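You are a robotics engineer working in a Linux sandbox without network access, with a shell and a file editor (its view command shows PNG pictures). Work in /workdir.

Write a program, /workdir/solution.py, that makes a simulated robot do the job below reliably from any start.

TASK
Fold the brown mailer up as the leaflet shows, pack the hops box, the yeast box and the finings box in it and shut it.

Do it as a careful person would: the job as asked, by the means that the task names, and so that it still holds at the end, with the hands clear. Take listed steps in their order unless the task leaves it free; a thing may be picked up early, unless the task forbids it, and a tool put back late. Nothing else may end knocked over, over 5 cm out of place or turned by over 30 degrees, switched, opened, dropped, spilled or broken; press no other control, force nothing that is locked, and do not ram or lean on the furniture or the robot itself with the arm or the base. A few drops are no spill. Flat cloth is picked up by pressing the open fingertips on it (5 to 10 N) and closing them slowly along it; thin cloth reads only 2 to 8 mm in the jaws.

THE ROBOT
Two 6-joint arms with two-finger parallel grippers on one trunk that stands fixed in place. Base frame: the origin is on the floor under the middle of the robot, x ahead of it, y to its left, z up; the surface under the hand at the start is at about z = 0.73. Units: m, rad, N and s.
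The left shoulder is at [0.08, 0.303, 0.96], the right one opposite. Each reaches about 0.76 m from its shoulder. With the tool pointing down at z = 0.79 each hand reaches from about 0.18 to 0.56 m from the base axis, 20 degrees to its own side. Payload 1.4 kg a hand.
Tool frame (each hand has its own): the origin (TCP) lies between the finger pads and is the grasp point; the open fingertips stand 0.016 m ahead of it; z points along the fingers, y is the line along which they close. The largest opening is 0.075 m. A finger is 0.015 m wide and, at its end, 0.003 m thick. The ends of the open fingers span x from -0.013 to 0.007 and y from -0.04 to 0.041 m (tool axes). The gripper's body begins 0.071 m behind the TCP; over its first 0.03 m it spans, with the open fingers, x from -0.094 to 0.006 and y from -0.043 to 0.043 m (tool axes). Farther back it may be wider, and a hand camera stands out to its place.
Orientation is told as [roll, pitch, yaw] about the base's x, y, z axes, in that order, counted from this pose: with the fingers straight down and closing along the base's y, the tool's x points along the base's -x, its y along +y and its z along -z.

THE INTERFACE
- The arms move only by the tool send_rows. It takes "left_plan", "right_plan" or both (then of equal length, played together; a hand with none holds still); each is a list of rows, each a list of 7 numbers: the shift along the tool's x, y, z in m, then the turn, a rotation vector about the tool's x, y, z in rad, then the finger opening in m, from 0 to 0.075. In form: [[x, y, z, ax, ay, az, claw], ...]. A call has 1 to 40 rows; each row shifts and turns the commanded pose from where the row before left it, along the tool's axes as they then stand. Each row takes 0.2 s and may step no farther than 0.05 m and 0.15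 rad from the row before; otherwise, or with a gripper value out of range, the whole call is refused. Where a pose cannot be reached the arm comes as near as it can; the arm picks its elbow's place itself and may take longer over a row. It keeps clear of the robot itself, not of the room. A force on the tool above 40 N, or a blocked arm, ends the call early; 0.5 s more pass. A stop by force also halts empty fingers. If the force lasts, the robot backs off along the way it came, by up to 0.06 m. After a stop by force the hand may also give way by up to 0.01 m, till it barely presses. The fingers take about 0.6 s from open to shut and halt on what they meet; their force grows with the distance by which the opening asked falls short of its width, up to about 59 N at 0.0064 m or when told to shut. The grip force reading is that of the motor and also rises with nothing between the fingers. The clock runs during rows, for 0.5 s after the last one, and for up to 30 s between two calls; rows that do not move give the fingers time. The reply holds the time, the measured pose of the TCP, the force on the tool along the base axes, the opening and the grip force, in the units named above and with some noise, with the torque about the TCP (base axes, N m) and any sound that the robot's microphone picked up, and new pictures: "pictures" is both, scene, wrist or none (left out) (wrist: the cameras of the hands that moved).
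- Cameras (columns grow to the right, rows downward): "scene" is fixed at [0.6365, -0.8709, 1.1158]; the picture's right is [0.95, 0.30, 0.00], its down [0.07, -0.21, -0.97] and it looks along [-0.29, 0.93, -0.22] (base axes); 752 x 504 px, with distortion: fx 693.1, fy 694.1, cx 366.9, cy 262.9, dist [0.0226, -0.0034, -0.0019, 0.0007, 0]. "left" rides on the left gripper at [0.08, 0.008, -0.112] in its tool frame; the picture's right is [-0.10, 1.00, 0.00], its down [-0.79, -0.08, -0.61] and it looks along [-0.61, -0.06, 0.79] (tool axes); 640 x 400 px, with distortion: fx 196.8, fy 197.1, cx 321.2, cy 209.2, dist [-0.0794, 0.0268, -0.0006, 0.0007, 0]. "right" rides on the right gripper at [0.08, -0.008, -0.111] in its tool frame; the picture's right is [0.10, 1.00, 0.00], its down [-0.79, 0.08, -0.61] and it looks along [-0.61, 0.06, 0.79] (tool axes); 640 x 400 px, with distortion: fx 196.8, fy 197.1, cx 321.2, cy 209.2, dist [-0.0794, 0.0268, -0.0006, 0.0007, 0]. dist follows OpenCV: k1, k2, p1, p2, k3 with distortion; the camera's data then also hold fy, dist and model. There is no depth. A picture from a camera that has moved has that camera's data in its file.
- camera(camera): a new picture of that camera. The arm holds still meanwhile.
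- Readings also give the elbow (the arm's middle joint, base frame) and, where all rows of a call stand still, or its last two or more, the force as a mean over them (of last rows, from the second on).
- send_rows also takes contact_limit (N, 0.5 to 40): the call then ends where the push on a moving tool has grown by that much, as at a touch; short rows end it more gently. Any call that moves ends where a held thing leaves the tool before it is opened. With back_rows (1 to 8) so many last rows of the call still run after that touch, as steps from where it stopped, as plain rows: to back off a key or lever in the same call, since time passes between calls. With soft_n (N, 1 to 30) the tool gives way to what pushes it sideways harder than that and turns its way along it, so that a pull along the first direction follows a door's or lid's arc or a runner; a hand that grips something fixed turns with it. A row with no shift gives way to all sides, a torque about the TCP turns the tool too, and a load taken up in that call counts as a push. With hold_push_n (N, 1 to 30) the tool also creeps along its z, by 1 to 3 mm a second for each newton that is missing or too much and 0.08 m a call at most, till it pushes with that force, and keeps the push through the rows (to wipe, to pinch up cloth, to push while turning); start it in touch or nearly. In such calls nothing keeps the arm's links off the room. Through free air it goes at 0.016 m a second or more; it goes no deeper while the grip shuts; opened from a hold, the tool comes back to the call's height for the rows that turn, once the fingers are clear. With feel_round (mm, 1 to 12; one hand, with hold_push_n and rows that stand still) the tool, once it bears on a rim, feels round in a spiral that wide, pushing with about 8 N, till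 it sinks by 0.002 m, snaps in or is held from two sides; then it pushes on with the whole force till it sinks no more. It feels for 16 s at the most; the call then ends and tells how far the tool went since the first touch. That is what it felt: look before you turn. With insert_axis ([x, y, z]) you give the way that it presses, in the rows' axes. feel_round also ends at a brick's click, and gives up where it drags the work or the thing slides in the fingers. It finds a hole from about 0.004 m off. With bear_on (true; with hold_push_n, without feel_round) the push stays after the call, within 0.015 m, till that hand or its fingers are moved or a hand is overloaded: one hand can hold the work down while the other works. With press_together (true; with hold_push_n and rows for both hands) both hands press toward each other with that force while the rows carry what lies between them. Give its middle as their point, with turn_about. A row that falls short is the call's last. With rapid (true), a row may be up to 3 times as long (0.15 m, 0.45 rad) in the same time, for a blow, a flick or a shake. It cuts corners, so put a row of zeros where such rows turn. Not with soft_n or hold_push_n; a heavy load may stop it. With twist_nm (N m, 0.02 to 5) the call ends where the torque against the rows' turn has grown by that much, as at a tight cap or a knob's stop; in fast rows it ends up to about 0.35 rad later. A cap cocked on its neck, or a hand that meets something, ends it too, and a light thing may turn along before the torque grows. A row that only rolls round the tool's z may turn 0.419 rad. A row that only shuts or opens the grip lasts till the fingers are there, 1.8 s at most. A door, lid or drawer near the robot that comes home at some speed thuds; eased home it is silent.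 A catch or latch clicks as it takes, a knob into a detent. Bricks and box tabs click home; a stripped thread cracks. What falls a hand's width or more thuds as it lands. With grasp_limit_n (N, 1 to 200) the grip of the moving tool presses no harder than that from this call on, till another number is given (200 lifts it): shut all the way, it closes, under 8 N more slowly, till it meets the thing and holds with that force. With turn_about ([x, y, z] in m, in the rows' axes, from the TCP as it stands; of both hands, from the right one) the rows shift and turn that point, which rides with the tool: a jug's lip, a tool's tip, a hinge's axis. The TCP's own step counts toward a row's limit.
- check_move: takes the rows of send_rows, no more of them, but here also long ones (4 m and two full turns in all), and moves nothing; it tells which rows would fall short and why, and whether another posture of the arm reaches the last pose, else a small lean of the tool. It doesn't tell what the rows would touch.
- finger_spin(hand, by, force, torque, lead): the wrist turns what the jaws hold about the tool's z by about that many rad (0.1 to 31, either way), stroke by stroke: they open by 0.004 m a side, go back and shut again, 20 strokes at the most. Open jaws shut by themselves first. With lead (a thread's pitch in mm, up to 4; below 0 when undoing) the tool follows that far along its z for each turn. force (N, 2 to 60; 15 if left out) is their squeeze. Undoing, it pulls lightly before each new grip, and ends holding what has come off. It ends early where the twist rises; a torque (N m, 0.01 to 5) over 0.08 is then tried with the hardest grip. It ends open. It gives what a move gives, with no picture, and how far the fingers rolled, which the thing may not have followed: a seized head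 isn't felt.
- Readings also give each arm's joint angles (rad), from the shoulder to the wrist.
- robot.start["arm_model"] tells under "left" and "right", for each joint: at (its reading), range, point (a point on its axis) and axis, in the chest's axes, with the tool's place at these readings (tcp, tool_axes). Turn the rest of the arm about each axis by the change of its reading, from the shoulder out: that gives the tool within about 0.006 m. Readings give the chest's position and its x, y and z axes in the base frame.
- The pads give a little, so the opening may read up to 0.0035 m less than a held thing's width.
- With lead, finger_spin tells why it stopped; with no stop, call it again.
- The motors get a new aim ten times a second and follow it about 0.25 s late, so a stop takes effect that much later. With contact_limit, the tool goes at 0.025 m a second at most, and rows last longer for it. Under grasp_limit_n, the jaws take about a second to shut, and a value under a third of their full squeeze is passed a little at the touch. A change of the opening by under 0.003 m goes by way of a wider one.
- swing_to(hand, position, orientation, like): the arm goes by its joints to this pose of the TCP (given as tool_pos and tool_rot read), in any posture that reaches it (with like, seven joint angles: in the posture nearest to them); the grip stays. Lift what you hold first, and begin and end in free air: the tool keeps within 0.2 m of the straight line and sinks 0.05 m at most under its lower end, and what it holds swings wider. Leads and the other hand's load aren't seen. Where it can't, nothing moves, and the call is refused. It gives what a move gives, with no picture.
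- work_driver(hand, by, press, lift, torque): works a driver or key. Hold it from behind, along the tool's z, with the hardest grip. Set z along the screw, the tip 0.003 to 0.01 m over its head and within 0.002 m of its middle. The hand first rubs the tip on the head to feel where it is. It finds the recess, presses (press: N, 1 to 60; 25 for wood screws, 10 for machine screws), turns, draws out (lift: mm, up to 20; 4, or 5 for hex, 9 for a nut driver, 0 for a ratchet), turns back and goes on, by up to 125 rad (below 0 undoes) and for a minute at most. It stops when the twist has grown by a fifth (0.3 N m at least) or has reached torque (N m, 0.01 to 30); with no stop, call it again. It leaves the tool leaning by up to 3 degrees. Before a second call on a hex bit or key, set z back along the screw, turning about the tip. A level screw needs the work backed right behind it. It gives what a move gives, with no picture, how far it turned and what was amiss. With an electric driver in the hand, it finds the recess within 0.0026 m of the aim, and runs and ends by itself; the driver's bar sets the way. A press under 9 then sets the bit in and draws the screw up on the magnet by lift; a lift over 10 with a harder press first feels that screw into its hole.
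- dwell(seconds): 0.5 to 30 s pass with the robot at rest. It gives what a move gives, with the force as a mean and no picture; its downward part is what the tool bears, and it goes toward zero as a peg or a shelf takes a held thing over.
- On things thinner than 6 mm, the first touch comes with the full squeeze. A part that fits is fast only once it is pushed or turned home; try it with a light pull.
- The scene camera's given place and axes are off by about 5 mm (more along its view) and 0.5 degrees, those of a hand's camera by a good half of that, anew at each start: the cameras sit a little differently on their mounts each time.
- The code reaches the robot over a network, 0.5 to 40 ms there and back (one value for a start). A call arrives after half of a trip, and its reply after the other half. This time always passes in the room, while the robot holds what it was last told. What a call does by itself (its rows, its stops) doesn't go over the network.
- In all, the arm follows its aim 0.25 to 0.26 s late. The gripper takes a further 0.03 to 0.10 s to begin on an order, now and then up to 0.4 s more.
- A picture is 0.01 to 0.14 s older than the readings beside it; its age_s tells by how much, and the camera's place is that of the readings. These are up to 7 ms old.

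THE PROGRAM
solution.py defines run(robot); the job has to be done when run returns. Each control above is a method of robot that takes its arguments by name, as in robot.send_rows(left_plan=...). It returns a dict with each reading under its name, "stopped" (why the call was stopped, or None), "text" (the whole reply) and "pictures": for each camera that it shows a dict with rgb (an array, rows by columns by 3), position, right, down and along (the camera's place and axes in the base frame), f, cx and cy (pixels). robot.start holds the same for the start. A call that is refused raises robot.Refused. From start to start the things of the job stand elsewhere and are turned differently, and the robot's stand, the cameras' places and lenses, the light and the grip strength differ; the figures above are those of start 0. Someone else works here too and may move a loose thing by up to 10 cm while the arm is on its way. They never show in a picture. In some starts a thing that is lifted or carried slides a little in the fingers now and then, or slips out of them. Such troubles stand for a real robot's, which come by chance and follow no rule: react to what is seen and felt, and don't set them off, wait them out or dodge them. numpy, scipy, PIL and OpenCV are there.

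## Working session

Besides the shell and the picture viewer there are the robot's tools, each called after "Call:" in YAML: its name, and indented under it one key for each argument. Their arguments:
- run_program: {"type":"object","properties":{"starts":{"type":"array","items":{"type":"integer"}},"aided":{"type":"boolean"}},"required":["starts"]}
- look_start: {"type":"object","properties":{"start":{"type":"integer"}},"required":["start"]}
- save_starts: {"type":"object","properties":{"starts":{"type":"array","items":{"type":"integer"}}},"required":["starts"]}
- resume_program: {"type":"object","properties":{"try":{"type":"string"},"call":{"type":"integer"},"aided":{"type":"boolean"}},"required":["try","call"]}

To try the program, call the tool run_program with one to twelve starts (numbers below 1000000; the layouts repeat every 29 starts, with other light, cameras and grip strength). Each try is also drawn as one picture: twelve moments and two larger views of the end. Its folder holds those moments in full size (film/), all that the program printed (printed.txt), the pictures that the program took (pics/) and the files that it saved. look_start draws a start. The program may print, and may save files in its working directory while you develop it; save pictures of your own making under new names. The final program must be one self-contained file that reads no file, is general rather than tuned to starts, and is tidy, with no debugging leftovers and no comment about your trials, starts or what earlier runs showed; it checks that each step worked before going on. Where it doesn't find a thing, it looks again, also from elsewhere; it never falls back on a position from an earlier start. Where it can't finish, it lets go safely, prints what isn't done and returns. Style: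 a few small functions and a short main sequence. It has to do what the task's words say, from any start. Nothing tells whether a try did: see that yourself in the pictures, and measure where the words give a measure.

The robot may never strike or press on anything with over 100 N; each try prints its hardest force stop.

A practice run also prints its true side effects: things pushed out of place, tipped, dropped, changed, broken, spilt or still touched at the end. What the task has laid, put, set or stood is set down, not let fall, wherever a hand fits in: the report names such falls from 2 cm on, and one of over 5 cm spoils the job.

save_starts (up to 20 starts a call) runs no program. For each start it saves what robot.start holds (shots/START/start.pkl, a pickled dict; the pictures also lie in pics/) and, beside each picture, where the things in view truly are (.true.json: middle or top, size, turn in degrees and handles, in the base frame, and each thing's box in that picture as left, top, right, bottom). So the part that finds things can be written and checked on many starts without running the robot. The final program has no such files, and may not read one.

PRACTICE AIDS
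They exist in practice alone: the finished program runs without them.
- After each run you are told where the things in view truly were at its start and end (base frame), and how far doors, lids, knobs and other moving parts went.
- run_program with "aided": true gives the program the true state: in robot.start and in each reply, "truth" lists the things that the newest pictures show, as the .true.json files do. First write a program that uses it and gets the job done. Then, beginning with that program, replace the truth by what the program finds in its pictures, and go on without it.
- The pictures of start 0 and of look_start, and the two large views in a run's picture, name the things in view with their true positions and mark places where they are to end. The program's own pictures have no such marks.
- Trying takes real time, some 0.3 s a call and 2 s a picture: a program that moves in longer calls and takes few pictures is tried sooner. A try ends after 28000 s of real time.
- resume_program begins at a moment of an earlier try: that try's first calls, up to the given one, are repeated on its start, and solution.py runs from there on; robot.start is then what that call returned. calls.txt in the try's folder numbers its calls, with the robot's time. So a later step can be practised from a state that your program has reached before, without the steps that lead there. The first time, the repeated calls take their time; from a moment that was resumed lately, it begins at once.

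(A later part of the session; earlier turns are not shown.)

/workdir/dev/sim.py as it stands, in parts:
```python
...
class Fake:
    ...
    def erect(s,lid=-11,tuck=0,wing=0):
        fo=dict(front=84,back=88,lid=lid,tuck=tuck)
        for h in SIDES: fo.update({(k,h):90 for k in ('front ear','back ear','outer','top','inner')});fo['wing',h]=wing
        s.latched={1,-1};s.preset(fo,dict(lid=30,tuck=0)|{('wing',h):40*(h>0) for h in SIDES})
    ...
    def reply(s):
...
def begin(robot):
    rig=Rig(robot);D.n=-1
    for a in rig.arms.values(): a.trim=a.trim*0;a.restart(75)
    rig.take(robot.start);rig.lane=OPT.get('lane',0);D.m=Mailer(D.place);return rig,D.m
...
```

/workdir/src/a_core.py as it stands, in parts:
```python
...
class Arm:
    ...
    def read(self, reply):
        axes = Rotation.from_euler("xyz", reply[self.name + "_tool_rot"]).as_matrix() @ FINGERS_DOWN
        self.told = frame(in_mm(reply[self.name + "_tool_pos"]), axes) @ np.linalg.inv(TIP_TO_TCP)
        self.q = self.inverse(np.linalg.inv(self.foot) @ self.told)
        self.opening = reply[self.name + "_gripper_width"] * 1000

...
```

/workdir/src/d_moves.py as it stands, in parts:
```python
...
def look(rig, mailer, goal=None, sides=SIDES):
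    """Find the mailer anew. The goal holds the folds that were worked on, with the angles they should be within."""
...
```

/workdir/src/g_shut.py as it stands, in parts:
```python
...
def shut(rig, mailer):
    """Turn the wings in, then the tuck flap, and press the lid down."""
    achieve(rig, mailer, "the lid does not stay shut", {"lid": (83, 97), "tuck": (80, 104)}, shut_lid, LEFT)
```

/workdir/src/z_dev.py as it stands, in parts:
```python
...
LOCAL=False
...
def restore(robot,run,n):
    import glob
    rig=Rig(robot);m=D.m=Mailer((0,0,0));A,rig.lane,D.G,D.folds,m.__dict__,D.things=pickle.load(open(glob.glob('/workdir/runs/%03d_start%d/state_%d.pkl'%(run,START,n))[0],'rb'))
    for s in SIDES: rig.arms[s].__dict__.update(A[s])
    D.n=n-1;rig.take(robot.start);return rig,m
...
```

```bash
cd /workdir && cat dev/sim.py; cat dev/ed.py; cat dev/x23.py; cat nt; cat dev/t24.py; cat dev/load.py
```

```text
"""local replica: python sim.py xN [x y psi] [k=v ...]"""
exec(open('/workdir/dev/load.py').read())
import mujoco,copy
OPT=dict(mu=0.5,pad=0.55,M=0.63,seed=0,err=0,con=1,start=6)
def prism(poly,z0,z1): return [(u,v,z) for u,v in poly for z in (z0,z1)]
def nm(k): return k if isinstance(k,str) else SIDE_NAME[k[1]][0]+'_'+k[0].replace(' ','')
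def f(a): return ' '.join('%.6f'%x for x in np.ravel(a)/1000)
SL=[(0,-5,4,3),(3,-10,7,3.2),(20,-28,7,6),(39,-42,7,11.5),(53,-58,7,16),(61,-90,7,19),(75,-90,7,20)]
def box(lo,hi): return [(x,y,z) for x in (lo[0],hi[0]) for y in (lo[1],hi[1]) for z in (lo[2],hi[2])]
def cyl(x,r,z0,z1): return prism([(x+r*cos(a),r*sin(a)) for a in range(0,360,45)],z0,z1)
def build(place):
    A=[]
    def geom(n,v,extra): A.append('<mesh name="%s" vertex="%s"/>'%(n,f(np.array(v,float))));return '<geom name="%s" type="mesh" mesh="%s" %s/>'%(n,n,extra)
    def panel(k,o):
        par,c,d,poly=PANELS[k];c=np.array([*c,1.5])
        if k[0]=='inner': poly=[p for p in poly if abs(p[1])<243]
        s='<body name="%s" pos="%s">'%(nm(k),f(c-o)) if par else '<body name="base" pos="%s" euler="0 0 %f"><freejoint/>'%(f([*place[:2],1.5]),np.radians(place[2]))
        if par: s+='<joint name="%s" axis="%d %d 0" range="-1.5 3.15" damping="0.0015" armature="2e-5" frictionloss="0.001" solimpfriction="0.999 0.9999 0.001"/>'%(nm(k),d[1],-d[0])
        s+=geom(nm(k),np.array(prism(poly,0,3))-c,'density="170" contype="1" conaffinity="7" friction="%f"'%OPT['mu'])
        return s+''.join(panel(j,c) for j in PANELS if PANELS[j][0]==k)+'</body>'
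    def arm(s):
        n='L' if s>0 else 'R';W=WRIST_TO_TIP;G='contype="2" conaffinity="5" density="300" '
        J=[((60,300*s,230),(0,0,-s)),((20,0,0),(0,1,0)),((0,0,264),(0,1,0)),((-60,0,245),(0,1,0)),((0,0,74),(-s,0,0)),((0,0,0),(0,0,-s))];x=''
        for i,(p,a) in enumerate(J):
            kp=KP[i];x+='<body pos="%s" gravcomp="1"><inertial pos="0 0 0" mass="0.3" diaginertia="1e-3 1e-3 1e-3"/><joint name="%s%d" axis="%d %d %d" ref="%f" stiffness="%f" damping="%f" armature="%f" frictionloss="%f" solimpfriction="0.99 0.999 0.001"/>'%(f(p),n,i,*a,np.pi/2*(i==4),kp,kp*.08,kp*5e-4,kp*FRICTION_LAG[i])
        x+=geom(n+'body',box((-94,-43,-117),(6,43,-85))+W,G)+geom(n+'motor',cyl(-44,30,-215,-100)+W,G)+geom(n+'cam',box((68,8*s-21,-150),(106,8*s+21,-122))+W,G)+geom(n+'brk',box((-14,-12,-140),(70,12,-130))+W,G)
        for g in (1,-1):
            x+='<body gravcomp="1"><joint name="%sf%d" type="slide" axis="0 %d 0" damping="250" armature="2"/>'%(n,g,g)
            for j,(a,b) in enumerate(((0,3),(2,5),(4,7))):
                x+=geom(n+('tip','mid','top')[j]+'+-'[g*s<0],np.array([(xx,g*y,-d) for d,x0,x1,t in SL[a:b] for xx in (x0,x1) for y in (0,t)])+W,G+'friction="%f"'%OPT['pad'])
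            x+='</body>'
        x+='</body></body>'+geom(n+'j5',box((-100,-30,44),(30,30,106)),G)
        return x+'</body>'*4
    B=panel('base',0)+arm(1)+arm(-1)
    if OPT.get('boxes'):
        for n,(l,w,h,v) in BOXES.items():
            p={'hops':(601,151,-15),'yeast':(543,-317,-75),'finings':(689,-358,-34)}[n] if OPT['boxes']==1 else (place[0],place[1]+v,0)
            B+='<body name="%s" pos="%s" euler="0 0 %f"><freejoint/>'%(n,f([*p[:2],h/2+3.2]),np.radians(p[2]))+geom(n,box((-l/2,-w/2,-h/2),(l/2,w/2,h/2)),'density="%f" contype="1" conaffinity="7" friction="0.5"'%OPT.get('dens',200))+'</body>'
    return mujoco.MjModel.from_xml_string('<mujoco><compiler angle="radian"/><option timestep="0.001" integrator="implicitfast" cone="elliptic" impratio="10" noslip_iterations="2"><flag multiccd="enable"/></option><default><geom solref="0.003 1" solimp="0.98 0.999 0.0005"/></default><asset>%s</asset><worldbody><geom name="table" type="plane" size="2 2 1" contype="4" conaffinity="3" priority="1" friction="%f"/>%s</worldbody><equality><joint joint1="Lf1" joint2="Lf-1" solref="0.003 1"/><joint joint1="Rf1" joint2="Rf-1" solref="0.003 1"/></equality></mujoco>'%(''.join(A),OPT.get('tab',.4),B))
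KP=[300,300,300,20,20,10]
GB=np.concatenate([np.array(lo)+np.array([[i,j,k] for i in (0,.33,.67,1) for j in (0,.5,1) for k in (0,.5,1)])*(np.array(hi)-lo) for lo,hi in (((-88,-52,-88),(15,52,-15)),((-100,-60,-125),(18,45,-68)),((68,-8,-150),(104,25,-120)),((-80,-36,-220),(-8,36,-125)))])
def guard(F):
    P={s:carry(F[s],GB*(1,s,1)) for s in SIDES};o={}
    for s in SIDES: dx=P[s][:,0]-150;dz=P[s][:,2]-133;o['beam'+'LR'[s<0]]=np.where((dx>0)&(dz>0),np.hypot(dx,dz),np.maximum(dx,dz)).min()
    o['arms']=np.linalg.norm(P[1][:,None]-P[-1],axis=-1).min()-15
    return o
class Fake:
    class Refused(Exception): pass
    def __init__(s,place):
        s.m=m=build(place);s.d=d=mujoco.MjData(m);s.keys=[k for k in PANELS if k!='base'];s.cj=np.array([m.joint(nm(k)).id for k in s.keys]);s.cq=m.jnt_qposadr[s.cj]
        L={'front':190,'back':190,'lid':174,'tuck':166,'front ear':65,'back ear':65,'outer':123,'top':118,'inner':116,'wing':109}
        s.M=np.array([L[k if isinstance(k,str) else k[0]] for k in s.keys])*OPT['M']/1000;s.peak=np.zeros(len(s.cj));s.ref=s.peak.copy();s.creep=s.peak.copy()
        s.k={};s.aq={};s.fq={};s.cmd={};s.w={1:75,-1:75};s.lim={1:59,-1:59};s.tq={};rng=np.random.default_rng(int(OPT['seed']));s.off={}
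        for h in SIDES:
            a=s.k[h]=Arm.__new__(Arm);a.side=h;a.foot=frame((60,300*h,230));n='LR'[h<0];s.off[h]=frame(rng.normal(size=3)*OPT['err']*(1,1,.4))
            s.aq[h]=[m.joint(n+str(i)).qposadr[0] for i in range(6)];s.fq[h]=[m.joint(n+'f%d'%g) for g in (1,-1)]
            s.cmd[h]=hand_frame([340,260*h,180,0,0,0]);s.tq[h]=d.qpos[s.aq[h]]=m.qpos_spring[s.aq[h]]=s.ik(h,s.cmd[h])
            for j in s.fq[h]: d.qpos[j.qposadr[0]]=.0375
        s.touch={};s.worst={};s.film=[];s.latched=set();s.sound='';s.steps(.1);s.start=s.reply()
    def preset(s,folds,peaks={}):
        for k,a in folds.items():
            i=s.keys.index(k);s.d.qpos[s.cq[i]]=np.radians(min(a,90) if k in ('front','back') and ('front ear',1) in folds else a);s.ref[i]=np.radians(a);s.peak[i]=np.radians(peaks.get(k,min(175,a/.55+12)))
        s.steps(.5)
    def erect(s,lid=-11,tuck=0,wing=0):
        fo=dict(front=84,back=88,lid=lid,tuck=tuck)
        for h in SIDES: fo.update({(k,h):90 for k in ('front ear','back ear','outer','top','inner')});fo['wing',h]=wing
        s.latched={1,-1};s.preset(fo,dict(lid=30,tuck=0)|{('wing',h):40*(h>0) for h in SIDES})
    def ik(s,h,T): return s.k[h].inverse(np.linalg.inv(s.k[h].foot)@s.off[h]@T)
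    def steps(s,T,goal=None):
        m,d=s.m,s.d;n=int(round(T/.01));q0=dict(s.tq)
        for i in range(n):
            for h in SIDES:
                if goal and h in goal: s.tq[h]=q0[h]+(goal[h]-q0[h])*(i+1)/n
                m.qpos_spring[s.aq[h]]=s.tq[h];w=sum(d.qpos[j.qposadr[0]] for j in s.fq[h])*1000
                F=np.clip((s.w[h]-w)*9 if s.w[h]>0 else -w*20,-s.lim[h],59);v=sum(d.qvel[j.dofadr[0]] for j in s.fq[h])
                for j in s.fq[h]: d.qfrc_applied[j.dofadr[0]]=F;m.dof_damping[j.dofadr[0]]=max(300,abs(F)/.06)
            a=d.qpos[s.cq];s.peak=np.maximum(s.peak,abs(a));rg=np.maximum(.24,.5*s.peak+.12);s.ref=np.clip(s.ref,a-rg,a+np.where(s.ref>.05,.44,1)*rg)
            s.ref+=np.maximum(0,a-s.ref-.83*rg)*.01/4;m.dof_frictionloss[m.jnt_dofadr[s.cj]]=.11*s.M
            m.jnt_stiffness[s.cj]=s.M/rg;m.qpos_spring[s.cq]=s.ref+s.creep
            for h in SIDES:
                I=[s.keys.index((k,h)) for k in ('outer','top','inner')]
                if h not in s.latched and abs(a[I[0]]-1.571)<.12 and a[I[1]]+a[I[2]]>3.08 and abs(a[I[1]]-1.571)<.5: s.latched.add(h);s.sound='click click'
                if len(s.latched)==2: m.jnt_stiffness[s.cj[:2]]=(.5,3);m.qpos_spring[s.cq[:2]]=np.radians((84,90.5))
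                if h in s.latched: m.jnt_stiffness[s.cj[I]]=3;m.qpos_spring[s.cq[I]]=np.pi/2
            mujoco.mj_step(m,d,10)
            if i%5==0:
                c6=np.zeros(6);now={}
                for k in range(d.ncon):
                    g=sorted(m.geom(x).name for x in d.contact.geom[k])
                    if g[0][0] in 'LR' or not ('table' in g or len(s.latched)==2 and ('ear' in g[0] or g[0]=='base' and g[1] in BOXES)): mujoco.mj_contactForce(m,d,k,c6);now[':'.join(g)]=now.get(':'.join(g),0)+c6[0]
                for k,v in now.items(): s.touch[k]=max(s.touch.get(k,0),v)
        if OPT.get('watch'):
            for k in range(d.ncon):
                g=sorted(m.geom(x).name for x in d.contact.geom[k])
                if ':'.join(g)==OPT['watch']:
                    mujoco.mj_contactForce(m,d,k,c6);b=d.body(g[1]);R=b.xmat.reshape(3,3);Fr=d.contact.frame[k].reshape(3,3)
                    print('     w %.1f'%np.degrees(d.joint(g[1]).qpos[0]),(d.contact.pos[k]-b.xpos)@R*1000,'n',Fr[0]@R,'F',c6[:3]@Fr@R)
        s.film.append((D.n+1,d.qpos.copy()))
    def reply(s):
        m,d=s.m,s.d;r=dict(t=d.time,stopped=None,pictures={})
        for h in SIDES:
            T=np.linalg.inv(s.off[h])@s.k[h].foot@s.k[h].forward(d.qpos[s.aq[h]])@TIP_TO_TCP;n=SIDE_NAME[h]
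            r.update({n+'_tool_pos':(T[:3,3]+(0,0,730))/1000,n+'_tool_rot':Rotation.from_matrix(T[:3,:3]@FINGERS_DOWN).as_euler('xyz'),n+'_gripper_width':sum(d.qpos[j.qposadr[0]] for j in s.fq[h]),n+'_ft_force':np.zeros(3),n+'_finger_force':0})
        b=d.body('base');R=b.xmat.reshape(3,3);inv={v:k for k,v in TN.items()}
        r['truth']=[dict(name='brown mailer',centre=b.xpos+(0,0,.73),yaw=np.degrees(np.arctan2(R[1,0],R[0,0]))-90,tilt=round(np.degrees(np.arccos(min(1,R[2,2])))))]+[dict(name=inv[k],now=np.degrees(d.qpos[q])) for k,q in zip(s.keys,s.cq)]
        if OPT.get('boxes'): r['truth']+=[dict(name=n+' box',centre=d.body(n).xpos+(0,0,.73),yaw=np.degrees(np.arctan2(d.body(n).xmat[3],d.body(n).xmat[0])),tilt=round(np.degrees(np.arccos(min(1,d.body(n).xmat[8]))))) for n in BOXES]
        t=['%s %.0f'%kv for kv in s.touch.items() if kv[1]>.3 and OPT['con'] and (OPT['con']>1 or not any(x in kv[0] for x in ('tip','mid','top+','top-'))) and not (kv[0] in getattr(s,'old',{}) and kv[1]>5 and abs(s.old[kv[0]]-kv[1])<4)]+['!%s %.0f'%kv for kv in s.worst.items() if kv[1]<10]
        r['text']=', '.join(t)+('\nsound: '+s.sound if s.sound else '');s.old=s.touch;s.touch={};s.worst={};s.sound='';return r
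    def go(s,T,goal):
        g=guard(s.cmd)
        for h,q in goal.items(): e=np.minimum(q-JOINT_LOW,JOINT_HIGH-q);g['%sJ%d'%('LR'[h<0],e.argmin()+1)]=e.min()*100
        for k,v in g.items(): s.worst[k]=min(s.worst.get(k,99),v)
        s.steps(T,goal)
    def send_rows(s,left_plan=None,right_plan=None,grasp_limit_n=None,**kw):
        P={h:p for h,p in ((1,left_plan),(-1,right_plan)) if p}
        for i in range(len(next(iter(P.values())))):
            for h,p in P.items():
                r=np.array(p[i]);assert np.linalg.norm(r[:3])<=.05 and np.linalg.norm(r[3:6])<=.15,r
                s.cmd[h]=s.cmd[h]@TIP_TO_TCP@nudge(np.r_[r[:3]*1000,r[3:6]])@np.linalg.inv(TIP_TO_TCP);s.w[h]=r[6]*1000
                if grasp_limit_n: s.lim[h]=min(59,grasp_limit_n)
            s.go(.2,{h:s.ik(h,s.cmd[h]) for h in P})
        s.steps(.5);return s.reply()
    def swing_to(s,hand,position,orientation):
        h=1 if hand=='left' else -1;s.cmd[h]=frame(in_mm(position),Rotation.from_euler('xyz',orientation).as_matrix()@FINGERS_DOWN)@np.linalg.inv(TIP_TO_TCP)
        s.go(1.,{h:s.ik(h,s.cmd[h])});s.steps(.4);return s.reply()
    def dwell(s,seconds): s.steps(seconds);return s.reply()
    def draw(s,q,az,el,sc=0.85,size=(400,330)):
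        m=s.m;d=mujoco.MjData(m);d.qpos[:]=q;mujoco.mj_kinematics(m,d);view=np.array([cos(el)*cos(az),cos(el)*sin(az),-sin(el)]);rt=np.array([sin(az),-cos(az),0]);dn=np.cross(view,rt)
        Z=np.full(size[::-1],1e9);im=np.full((*size[::-1],3),235,np.uint8);C=np.array([rt,dn,view]).T;ctr=np.r_[q[:2]*1000,80]
        for g in range(1,m.ngeom):
            i=m.geom_dataid[g];V=m.mesh_vert[m.mesh_vertadr[i]:][:m.mesh_vertnum[i]];Fa=m.mesh_face[m.mesh_faceadr[i]:][:m.mesh_facenum[i]]
            P=((V@d.geom_xmat[g].reshape(3,3).T+d.geom_xpos[g])*1000-ctr)@C*sc+(size[0]/2,size[1]/2,0);n=m.geom(g).name
            col=np.array((90,110,200) if n[0]=='L' else (90,180,110) if n[0]=='R' else (240,120,90) if 'ear' in n else (235,200,90) if 'inner' in n or 'tuck' in n else (215,165,110))
            for t in P[Fa]:
                nn=np.cross(t[1]-t[0],t[2]-t[0]);nn/=np.linalg.norm(nn)+1e-12
                lo=np.maximum(t[:,:2].min(0).astype(int),0);hi=np.minimum(t[:,:2].max(0).astype(int)+2,size)
                if nn[2]>-.02 or (hi<=lo).any(): continue
                mk=np.zeros((hi-lo)[::-1],np.uint8);cv2.fillConvexPoly(mk,np.int32((t[:,:2]-lo)*16),1,shift=4);y,x=np.nonzero(mk);x=x+lo[0];y=y+lo[1]
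                z=np.clip(t[0,2]-((x-t[0,0])*nn[0]+(y-t[0,1])*nn[1])/nn[2],t[:,2].min(),t[:,2].max());k=z<Z[y,x];Z[y[k],x[k]]=z[k];im[y[k],x[k]]=col*(.62+.38*nn@[.45,-.7,-.55])
        return im
    def shots(s,calls,views=((30,30),),per=1,cols=4,name='a.png'):
        ims=[]
        for c in calls:
            fr=[q for n,q in s.film if n==c] or [s.film[-1][1]]
            for j in np.linspace(0,len(fr)-1,per+1)[1:].astype(int):
                for v in views: im=s.draw(fr[j],*v);cv2.putText(im,str(c),(4,16),0,.6,(0,0,0),1);ims.append(im)
        save(name,tile(ims,cols))
exec(compile(open('/workdir/src/z_dev.py').read(),'/workdir/src/z_dev.py','exec'))
LOCAL=True
def begin(robot):
    rig=Rig(robot);D.n=-1
    for a in rig.arms.values(): a.trim=a.trim*0;a.restart(75)
    rig.take(robot.start);rig.lane=OPT.get('lane',0);D.m=Mailer(D.place);return rig,D.m
def look(rig,m,goal=None,sides=SIDES):
    a=Mailer((np.clip(m.place[0],340,420),np.clip(m.place[1],-80,80),0));rig.move({s:way_to(rig,s,a.stop(s,*VIEWS[0],75),100) for s in sides})
    m.place=D.place+RNG.normal(size=3)*OPT.get('see',0)*(1,1,.3);m.folds={k:v+RNG.normal()*OPT.get('see',0) for k,v in D.folds.items()};report(m,1,['back','lid','front',*[k for k in goal or {} if k not in('back','lid','front')]])
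RNG=np.random.default_rng(1)
def spot_box(P,name,floor=0): return gauged(D.things[name+' box'])
BOXES={n:(*BOX_SIZE[n],BOX_SLOT[n]) for n in BOX_SLOT}
if __name__=='__main__':
    for a in sys.argv[2:]:
        if '=' in a: k,v=a.split('=');OPT[k]=eval(v)
    nums=[float(a) for a in sys.argv[2:] if '=' not in a];START=OPT['start']
    exec(compile(open('/workdir/dev/%s.py'%sys.argv[1]).read(),sys.argv[1],'exec'))
    robot=Fake(nums or (385,0,0));t0=time.time()
    try: trial(robot)
    except Exception: traceback.print_exc(limit=-2)
    print('sim %.0f s in %.0f s'%(robot.d.time,time.time()-t0))
    pickle.dump(robot.film,open('/workdir/cache/film.pkl','wb'))
def sub(f,*pairs):
    f='/workdir/'+f;s=open(f).read()
    for a,b in zip(pairs[::2],pairs[1::2]):
        assert a in s,a
        s=s.replace(a,b)
    open(f,'w').write(s)
def func(f,name,new):
    "replace a top-level def/class"
    import re
    f='/workdir/'+f;s=open(f).read();m=re.search(r'^(def|class) %s\b.*?(?=^\S|\Z)'%name,s,re.S|re.M)
    s=s[:m.start()]+(new.strip()+'\n\n\n' if new else '')+s[m.end():] if m else s.rstrip()+'\n\n\n'+new.strip()
    open(f,'w').write(s.rstrip()+'\n')
def trial(robot):
    rig,m=restore(robot,56,126);side=LEFT;D.n=134
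    for a in rig.arms.values(): a.restart(0)
    arm=rig.arms[side];w=arm.opening;note('w',w)
    def go(dz,opening,**kw):
        s=opened(arm.stop,opening);s[2]+=dz
        rig.move({side:[s]*(1 if dz else 3)},speed=10,**kw)  #D go
        note('   ',dz,round(opening,1),'w',arm.opening,'top',D.folds['top',side],rig.reply['left_ft_force'],rig.clicks)
    for short_by in (-1.4,):
        go(0,w-short_by)
        for k in range(4): go(-4,w-short_by)
        if rig.clicks: break
#!/bin/bash
cat /workdir/runs/$1*/notes.txt | sed 's/ [rl] e\[[^]]*\] w2 F[0-9]* g[0-9]*//; s/; the commanded pose is now the measured one//; s/(the readings are from after the stop)//; s/  */ /g' | cut -c1-${W:-150}
exec(open('load.py').read())
for r in ('061_start12','061_start4','051_start17','051_start21'):
    L=runlog(r);out=[]
    for i,e in enumerate(L):
        if 'm' in e:
            P=[thaw(p) for p in [x for x in L[:i+1] if x['pictures']][-1]['pictures']];a,b=support(P,Mailer(*e['m']));out.append('%d:%.2f'%(e['n'],a/b))
    print(r,*out)
L={e['n']:e for e in runlog('061_start12')}
for n,prev,res in ((230,214,231),(248,231,250)):
    P=[thaw(p) for p in L[n]['pictures']];m=Mailer(*L[prev]['m'])
    if n==248: m.folds.update(lid=33,tuck=130)
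    print('shut',support(P,Mailer(*L[res]['m'])),merit(P,Mailer(*L[res]['m'])))
    R={'lid':(-4,100),'tuck':(-4,130),('wing',1):(20,100),('wing',-1):(20,100)}
    f=track(P,m,R);print(f.place,[round(f.folds[k]) for k in R],support(P,f),merit(P,f))
import glob,pickle,time,sys,os
os.environ.setdefault('OMP_NUM_THREADS','1');os.environ.setdefault('OPENBLAS_NUM_THREADS','1')
for _f in sorted(glob.glob('/workdir/src/[a-y]_*.py')): exec(compile(open(_f).read(),_f,'exec'))
np.set_printoptions(precision=2,suppress=True,linewidth=220)
from common import truth,start,save,tile
def true_place(T):
    m=T['brown mailer']; return np.array([m['centre'][0]*1000,m['centre'][1]*1000,(m['yaw']+90+180)%360-180])
class FA: pass
class D: pass
class RIG: arms={1:FA(),-1:FA()}
class Frozen(Picture):
    def camera(s): return s.mount
    @property
    def hand_mask(s): return MASKS[s.name]
class _R: start=start(0)
MASKS={p.arm.name:p.hand_mask for p in Rig(_R).pictures() if p.arm}
def thaw(d):
    p=Frozen.__new__(Frozen);p.__dict__.update(d,arm={'left':RIG.arms[1],'right':RIG.arms[-1]}.get(d['name']));return p
def surveyed(s):
    tr,pl,P=pickle.load(open('/workdir/cache/cal2_%d.pkl'%s,'rb'));return Mailer(pl),[thaw(p) for p in P]
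def runlog(r): return pickle.load(open(sorted(glob.glob('/workdir/runs/%s*'%r))[-1]+'/log.pkl','rb'))
```

```bash
cd /workdir/dev && cat > x25.py <<'E'
def trial(robot):
    if LOCAL:
        robot.erect(lid=OPT.get('li',-11));robot.start=robot.reply();rig,m=begin(robot);look(rig,m)
    else: rig,m=restore(robot,*eval(open('/workdir/dev/from.txt').read()))
    shut(rig,m)
E
./par "x25 365 0 0" "boxes=2" "boxes=2 err=2 seed=1 li=-3" 2>&1 | head -120; cd ..; W=170 ./nt 061_start12 | tail -45
```

```text
== boxes=2
1 look t4 1.00 [365   0   0] err [0 0 0] BA 90 LI -12 FR 86
3   wings pinched l e[ 1 -1  0] w3 F0 g0 r e[1 1 0] w3 F0 g0 m [0 0 0] FR=86 BA=90 LI=-12 lw=10 rw=10
4   lowered l e[-1  0 -2] w3 F0 g0 r e[-1  0 -2] w3 F0 g0 m [-16   0   0] tilt 13 FR=86 BA=90 LI=56 lw=94 rw=94
6   eased l e[-1  0 -2] w3 F0 g0 r e[-1 -1 -2] w3 F0 g0 m [-3  0  0] tilt 2 FR=86 BA=90 LI=37 lw=90 rw=90
7   # r_inner:r_wing 1, l_inner:l_wing 1
7   left wing l e[-2  0 -3] w3 F0 g0 r e[0 0 0] w20 F0 g0 m [-1 -2  1] tilt 2 FR=86 BA=90 LI=37 TU=-3 lw=88 rw=88
8   # l_inner:l_wing 1, r_inner:r_wing 1
9   # l_inner:l_wing 3, r_inner:r_wing 1
9   wing held l e[-2  1 -3] w3 F0 g0 r e[-1  0 -2] w63 F0 g0 m [1 0 1] FR=86 BA=90 LI=36 TU=-3 lw=88 rw=88
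10   # l_inner:l_wing 10, r_inner:r_wing 5
10   left wing l e[0 0 0] w20 F0 g0 r e[-1  0 -1] w63 F0 g0 m [0 0 1] FR=86 BA=90 LI=36 lw=88 rw=89
11   # l_inner:l_wing 1
12   # l_inner:l_wing 1
12   tuck l e[-7  2 -1] w74 F0 g0 r e[-1  0 -2] w63 F0 g0 m [-1 -1  2] FR=86 BA=90 LI=36 TU=37 lw=88 rw=89
13   # l_inner:l_wing 1
13   tuck l e[-5  3 -4] w73 F0 g0 r e[ 0  0 -2] w63 F0 g0 m [0 0 1] FR=86 BA=90 LI=36 TU=70 lw=88 rw=89
14   # l_inner:l_wing 1, r_inner:r_wing 2, !arms 8
14   tuck l e[ 1  3 -1] w54 F0 g0 r e[ 1 -1 -1] w63 F0 g0 m [ 2 -1  0] tilt 1 FR=86 BA=90 LI=36 TU=110 lw=88 rw=88
15   # l_inner:l_wing 1, r_inner:r_wing 4, !arms 7
15   tuck l e[6 2 1] w37 F0 g0 r e[ 3 -2 -1] w63 F0 g0 m [ 4 -2  0] tilt 1 FR=86 BA=90 LI=36 TU=135 lw=88 rw=88
16   # l_inner:l_wing 1, r_inner:r_wing 0
17   # l_inner:l_wing 1, !arms 7
18   # l_inner:l_wing 1, r_inner:r_wing 1, !arms 6
18   alone l e[0 0 0] w39 F0 g0 r e[0 0 0] w75 F0 g0 m [ 5 -2  0] FR=86 BA=90 LI=37 TU=128 lw=88 rw=88
19   # l_inner:l_wing 1, r_inner:r_wing 1, base:l_inner 1, base:r_inner 1
19   lid l e[-3  0 -2] w39 F0 g0 m [ 1 -1  0] FR=86 BA=90 LI=59 TU=125 lw=89 rw=89
20   # base:l_inner 1, base:r_inner 1, l_inner:l_wing 1, r_inner:r_wing 1
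20   lid l e[-3  1 -2] w45 F0 g0 m [0 0 1] FR=86 BA=90 LI=75 TU=105 lw=90 rw=89
21   # base:l_inner 1, base:r_inner 1, l_inner:l_wing 1, r_inner:r_wing 1, front:tuck 1, base:tuck 5
21   pressed l e[4 1 1] w70 F0 g0 m [-1  0  2] FR=86 BA=90 LI=93 TU=87 lw=90 rw=90
22   # base:tuck 5, base:l_inner 3, base:r_inner 2, l_inner:l_wing 1, r_inner:r_wing 1, front:tuck 1
23   # base:tuck 3, base:l_inner 3, base:r_inner 2, l_inner:l_wing 1, r_inner:r_wing 1, front:tuck 0
23   free l e[0 0 0] w70 F0 g0 m [ 1 -1  2] FR=86 BA=90 LI=93 TU=87 lw=89 rw=89
24   # base:tuck 0, base:l_inner 3, base:r_inner 3, front:tuck 0, l_inner:l_wing 1, r_inner:r_wing 1
24 look t81 1.00 [401  -1   2] err [0 0 0] BA 90 LI 93 FR 86 TU 87
sim 81 s in 57 s
== boxes=2 err=2 seed=1 li=-3
1 look t4 1.00 [365   0   0] err [0 0 0] BA 90 LI -4 FR 86
3   wings pinched l e[1 0 0] w3 F0 g0 r e[1 0 0] w3 F0 g0 m [-3  1 -1] tilt 2 FR=86 BA=90 lw=12 rw=10
4   lowered l e[-2 -2 -3] w3 F0 g0 r e[-1 -3 -1] w3 F0 g0 m [-16   1  -2] tilt 14 FR=86 BA=90 LI=56 lw=95 rw=92
6   # r_inner:r_wing 3
6   eased l e[-3 -2 -4] w3 F0 g0 r e[ 0 -2 -2] w3 F0 g0 m [-13   0  -1] tilt 9 FR=86 BA=90 LI=44 lw=91 rw=89
7   # r_inner:r_wing 10, l_inner:l_wing 4
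7   left wing l e[-3  0 -5] w3 F0 g0 r e[0 0 0] w20 F0 g0 m [-1  0  1] tilt 3 FR=86 BA=90 LI=38 lw=88 rw=88
8   # l_inner:l_wing 1, r_inner:r_wing 1
9   # r_inner:r_wing 1, l_inner:l_wing 1
9   wing held l e[-3  1 -5] w3 F0 g0 r e[1 0 0] w63 F0 g0 m [2 1 1] FR=86 BA=90 LI=36 lw=88 rw=89
10   # l_inner:l_wing 10, r_inner:r_wing 3
10   left wing l e[0 0 0] w20 F0 g0 r e[1 0 0] w63 F0 g0 m [1 1 1] FR=86 BA=90 LI=36 lw=88 rw=89
11   # l_inner:l_wing 1
12   # l_inner:l_wing 2
12   tuck l e[-7  2 -1] w74 F0 g0 r e[ 0  0 -1] w63 F0 g0 m [0 1 2] FR=86 BA=90 LI=36 TU=36 lw=88 rw=89
13   # l_inner:l_wing 1
13   tuck l e[-5  3 -4] w73 F0 g0 r e[ 1  0 -1] w63 F0 g0 m [0 1 1] FR=86 BA=90 LI=36 TU=69 lw=88 rw=89
14   # l_inner:l_wing 1, r_inner:r_wing 2, !arms 8
14   tuck l e[ 1  3 -1] w54 F0 g0 r e[ 2 -1 -1] w63 F0 g0 m [2 1 0] tilt 1 FR=86 BA=90 LI=36 TU=111 lw=88 rw=88
15   # l_inner:l_wing 1, r_inner:r_wing 4, !arms 7
15   tuck l e[5 2 0] w37 F0 g0 r e[ 3 -1  0] w63 F0 g0 m [4 0 0] tilt 1 FR=86 BA=90 LI=37 TU=136 lw=88 rw=88
16   # l_inner:l_wing 1, r_inner:r_wing 1
17   # l_inner:l_wing 1, !arms 7
18   # l_inner:l_wing 1, r_inner:r_wing 1, !arms 6
18   alone l e[ 0  0 -1] w38 F0 g0 r e[0 0 0] w75 F0 g0 m [ 5  0 -1] FR=86 BA=90 LI=37 TU=128 lw=88 rw=88
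19   # l_inner:l_wing 1, r_inner:r_wing 2, base:r_inner 1, base:l_inner 1
19   lid l e[-3  1 -2] w39 F0 g0 m [2 0 0] FR=86 BA=90 LI=59 TU=125 lw=89 rw=89
20   # base:l_inner 1, base:r_inner 1, l_inner:l_wing 1, r_inner:r_wing 1
20   lid l e[-3  1 -2] w45 F0 g0 m [0 1 0] FR=86 BA=90 LI=75 TU=105 lw=90 rw=89
21   # base:l_inner 1, base:r_inner 1, l_inner:l_wing 1, r_inner:r_wing 2, front:tuck 1, base:tuck 5
21   pressed l e[4 1 0] w70 F0 g0 m [-1  1  1] FR=86 BA=90 LI=93 TU=87 lw=90 rw=90
22   # base:tuck 5, base:l_inner 3, base:r_inner 2, front:tuck 1, l_inner:l_wing 1, r_inner:r_wing 1
23   # base:tuck 3, base:l_inner 3, base:r_inner 3, front:tuck 0, l_inner:l_wing 1, r_inner:r_wing 1
23   free l e[0 0 0] w70 F0 g0 m [1 1 1] FR=86 BA=90 LI=93 TU=87 lw=89 rw=89
24   # base:tuck 0, base:l_inner 3, base:r_inner 3, front:tuck 0, l_inner:l_wing 1, r_inner:r_wing 1
24 look t80 1.00 [401   1   1] err [0 0 0] BA 90 LI 93 FR 86 TU 87
sim 81 s in 53 s
192 set r e[-2 -1 0] w43 F5 g26 m [0 0 0] FR=87 BA=90 LI=-11 lt=81 li=98 rt=80 ri=99
195 look t607 0.75 [368 1 1] err [0 1 0] BA 86 LI -3(+8) FR 87
196 yeast [362 -3 2] err [3 0 0] [368 1 1]
198 wings pinched r e[ 0 0 -1] w2 F6 g54 m [ 1 -1 0] LI=-9 lt=81 li=98 lw=11 rt=80 ri=99 rw=10
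199 turned r e[-2 -3 -2] w2 F8 g54 m [-2 1 0] LI=3 lt=81 li=98 lw=94 rt=80 ri=99 rw=93
200 lowered r e[ 0 -2 -2] w2 F6 g54 m [-1 0 1] LI=40 lt=81 li=98 lw=94 rt=80 ri=99 rw=95
203 look t637 0.76 [377 0 0] err [ 0 -1 0] BA 90 LI 16 FR 87 lw 77 rw 77
205 wing held r e[-2 -2 -5] w64 F4 g16 m [-16 12 -8] FR=87 BA=91 LI=14 lt=81 lw=72 rt=80 ri=99 rw=73
207 tuck l e[-5 -1 13] w74 F26 g0 r e[-2 -3 -7] w62 F5 g16 m [-16 11 -7] FR=87 BA=91 LI=16 lt=82 lw=73 rt=82 ri=97 rw=73
208 tuck l e[11 -1 8] w75 F15 g0 r e[ 0 -4 -7] w62 F1 g16 m [-14 11 -8] FR=87 BA=90 LI=16 TU=-4 lt=82 lw=73 rt=83 ri=96 rw=73
209 tuck l e[44 -7 30] w54 F26 g4 r e[ 1 -5 -7] w62 F3 g17 m [ -8 10 -11] FR=87 BA=90 LI=16 TU=-18 lt=82 lw=74 rt=84 ri=96 rw=71
210 # stopped in row 2 (left hand): the force on the tool passed its limit at 44 N 
210 interrupted shut_lid
214 look t667 0.72 [381 10 -15] BA 91 LI 14 FR 87 TU -5
216 wing held r e[ 4 -4 -8] w50 F3 g0 m [-21 7 -7] FR=87 BA=90 LI=16 TU=-6 lw=58 rw=44
217 # left hand out of reach, row 12 (row 12: joint 4 at its end (1 is at the shoulder); short by 0.012 m and 0.07 rad)
218 # left hand out of reach, row 1 (row 1: joint 4 at its end (1 is at the shoulder); short by 0.005 m and 0.035 rad)
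218 tuck l e[0 0 0] w30 F2 g0 r e[ 4 -6 -12] w50 F1 g0 m [-10 10 -14] FR=87 BA=90 LI=15 TU=-7 lw=54 rw=41
219 tuck l e[-5 1 -6] w75 F5 g0 r e[ 4 -7 -14] w50 F1 g1 m [ -2 17 -22] FR=87 BA=90 LI=10 TU=-7 lw=53 rw=38
220 tuck l e[ 7 -3 0] w54 F7 g0 r e[ 4 -7 -13] w50 F1 g1 m [ -1 17 -22] FR=87 BA=90 LI=10 TU=-10 lw=53 rw=40
221 tuck l e[16 -5 3] w37 F8 g0 r e[ 4 -7 -13] w50 F2 g1 m [ -2 21 -23] tilt 1 FR=87 BA=90 LI=7 TU=-9 lw=53 rw=40
224 alone l e[ 1 -3 -2] w39 F4 g0 r e[ 6 -1 3] w75 F4 g0 m [ 18 12 -11] FR=87 BA=90 LI=15 TU=-6 lw=53 rw=43
225 lid l e[-17 1 -12] w39 F4 g0 m [ 18 12 -11] FR=87 BA=90 LI=15 TU=-6 lw=53
226 lid l e[-2 -2 -6] w45 F5 g0 m [ 18 12 -11] FR=87 BA=90 LI=15 lw=53
227 pressed l e[ 0 -1 -3] w70 F3 g0 m [ 18 12 -11] FR=87 BA=90 LI=15 lw=53
229 free l e[ 2 -2 -4] w70 F3 g0 m [ 18 12 -11] FR=87 LI=15 TU=-6 lw=53 rw=43
231 look t719 0.77 [402 14 -27] BA 88 LI 97 FR 88 TU 82
232 # right hand out of reach, row 22 (row 22: joint 4 at its end (1 is at the shoulder); short by 0.003 m and 0.07 rad)
233 # right hand out of reach, row 1 (row 1: joint 4 at its end (1 is at the shoulder); short by 0.003 m and 0.105 rad)
234 wing held r e[ -5 -9 -19] w53 F3 g0 m [-64 49 -18] FR=87 BA=90 LI=16 TU=-5 lw=53 rw=44
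235 # left hand out of reach, row 12 (row 12: joint 4 at its end (1 is at the shoulder); short by 0.009 m and 0.052 rad)
236 # left hand out of reach, row 1 (row 1: joint 4 at its end (1 is at the shoulder); short by 0.008 m and 0.087 rad)
236 tuck l e[0 0 0] w30 F9 g0 r e[ -7 -11 -23] w50 F3 g0 m [-50 49 -24] FR=87 BA=90 LI=10 TU=-6 lw=53 rw=44
237 tuck l e[-4 -1 -6] w75 F6 g0 r e[ -7 -11 -23] w50 F4 g0 m [-49 48 -24] tilt 13 FR=87 BA=90 LI=10 TU=-7 lw=53 rw=44
238 tuck l e[ 9 -1 -1] w54 F7 g0 r e[ -7 -11 -23] w50 F4 g0 m [-47 47 -24] tilt 15 FR=87 BA=90 LI=11 TU=-7 lw=53 rw=44
239 tuck l e[17 -2 3] w37 F9 g0 r e[ -7 -11 -23] w50 F2 g0 m [-46 47 -24] tilt 18 FR=87 BA=90 LI=11 TU=-7 lw=53 rw=44
242 alone l e[ 0 -3 -2] w39 F2 g0 r e[ 0 -1 -1] w75 F5 g0 m [-2 16 -2] FR=87 BA=90 LI=10 TU=-6 lw=53 rw=46
243 lid l e[-16 -3 -11] w39 F5 g0 m [-2 16 -2] FR=87 BA=90 LI=15 TU=-6 lw=53 rw=46
244 lid l e[-6 -2 -6] w45 F6 g0 m [-2 16 -2] FR=87 BA=90 LI=15 TU=-6 lw=53
245 # the left forearm leant on something, up to 22 N
245 pressed l e[29 -4 10] w70 F14 g1 m [-3 16 -2] tilt 6 FR=87 BA=90 LI=18 lw=52
246 # the left forearm leant on something, up to 22 N
247 # the left forearm leant on something, up to 21 N
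247 free l e[ 3 -3 -2] w70 F4 g0 m [-1 15 -2] FR=87 BA=89 LI=16 TU=-5 lw=53 rw=45
250 look t779 0.78 [408 28 -29] BA 89 LI 96 FR 88 TU 82
```

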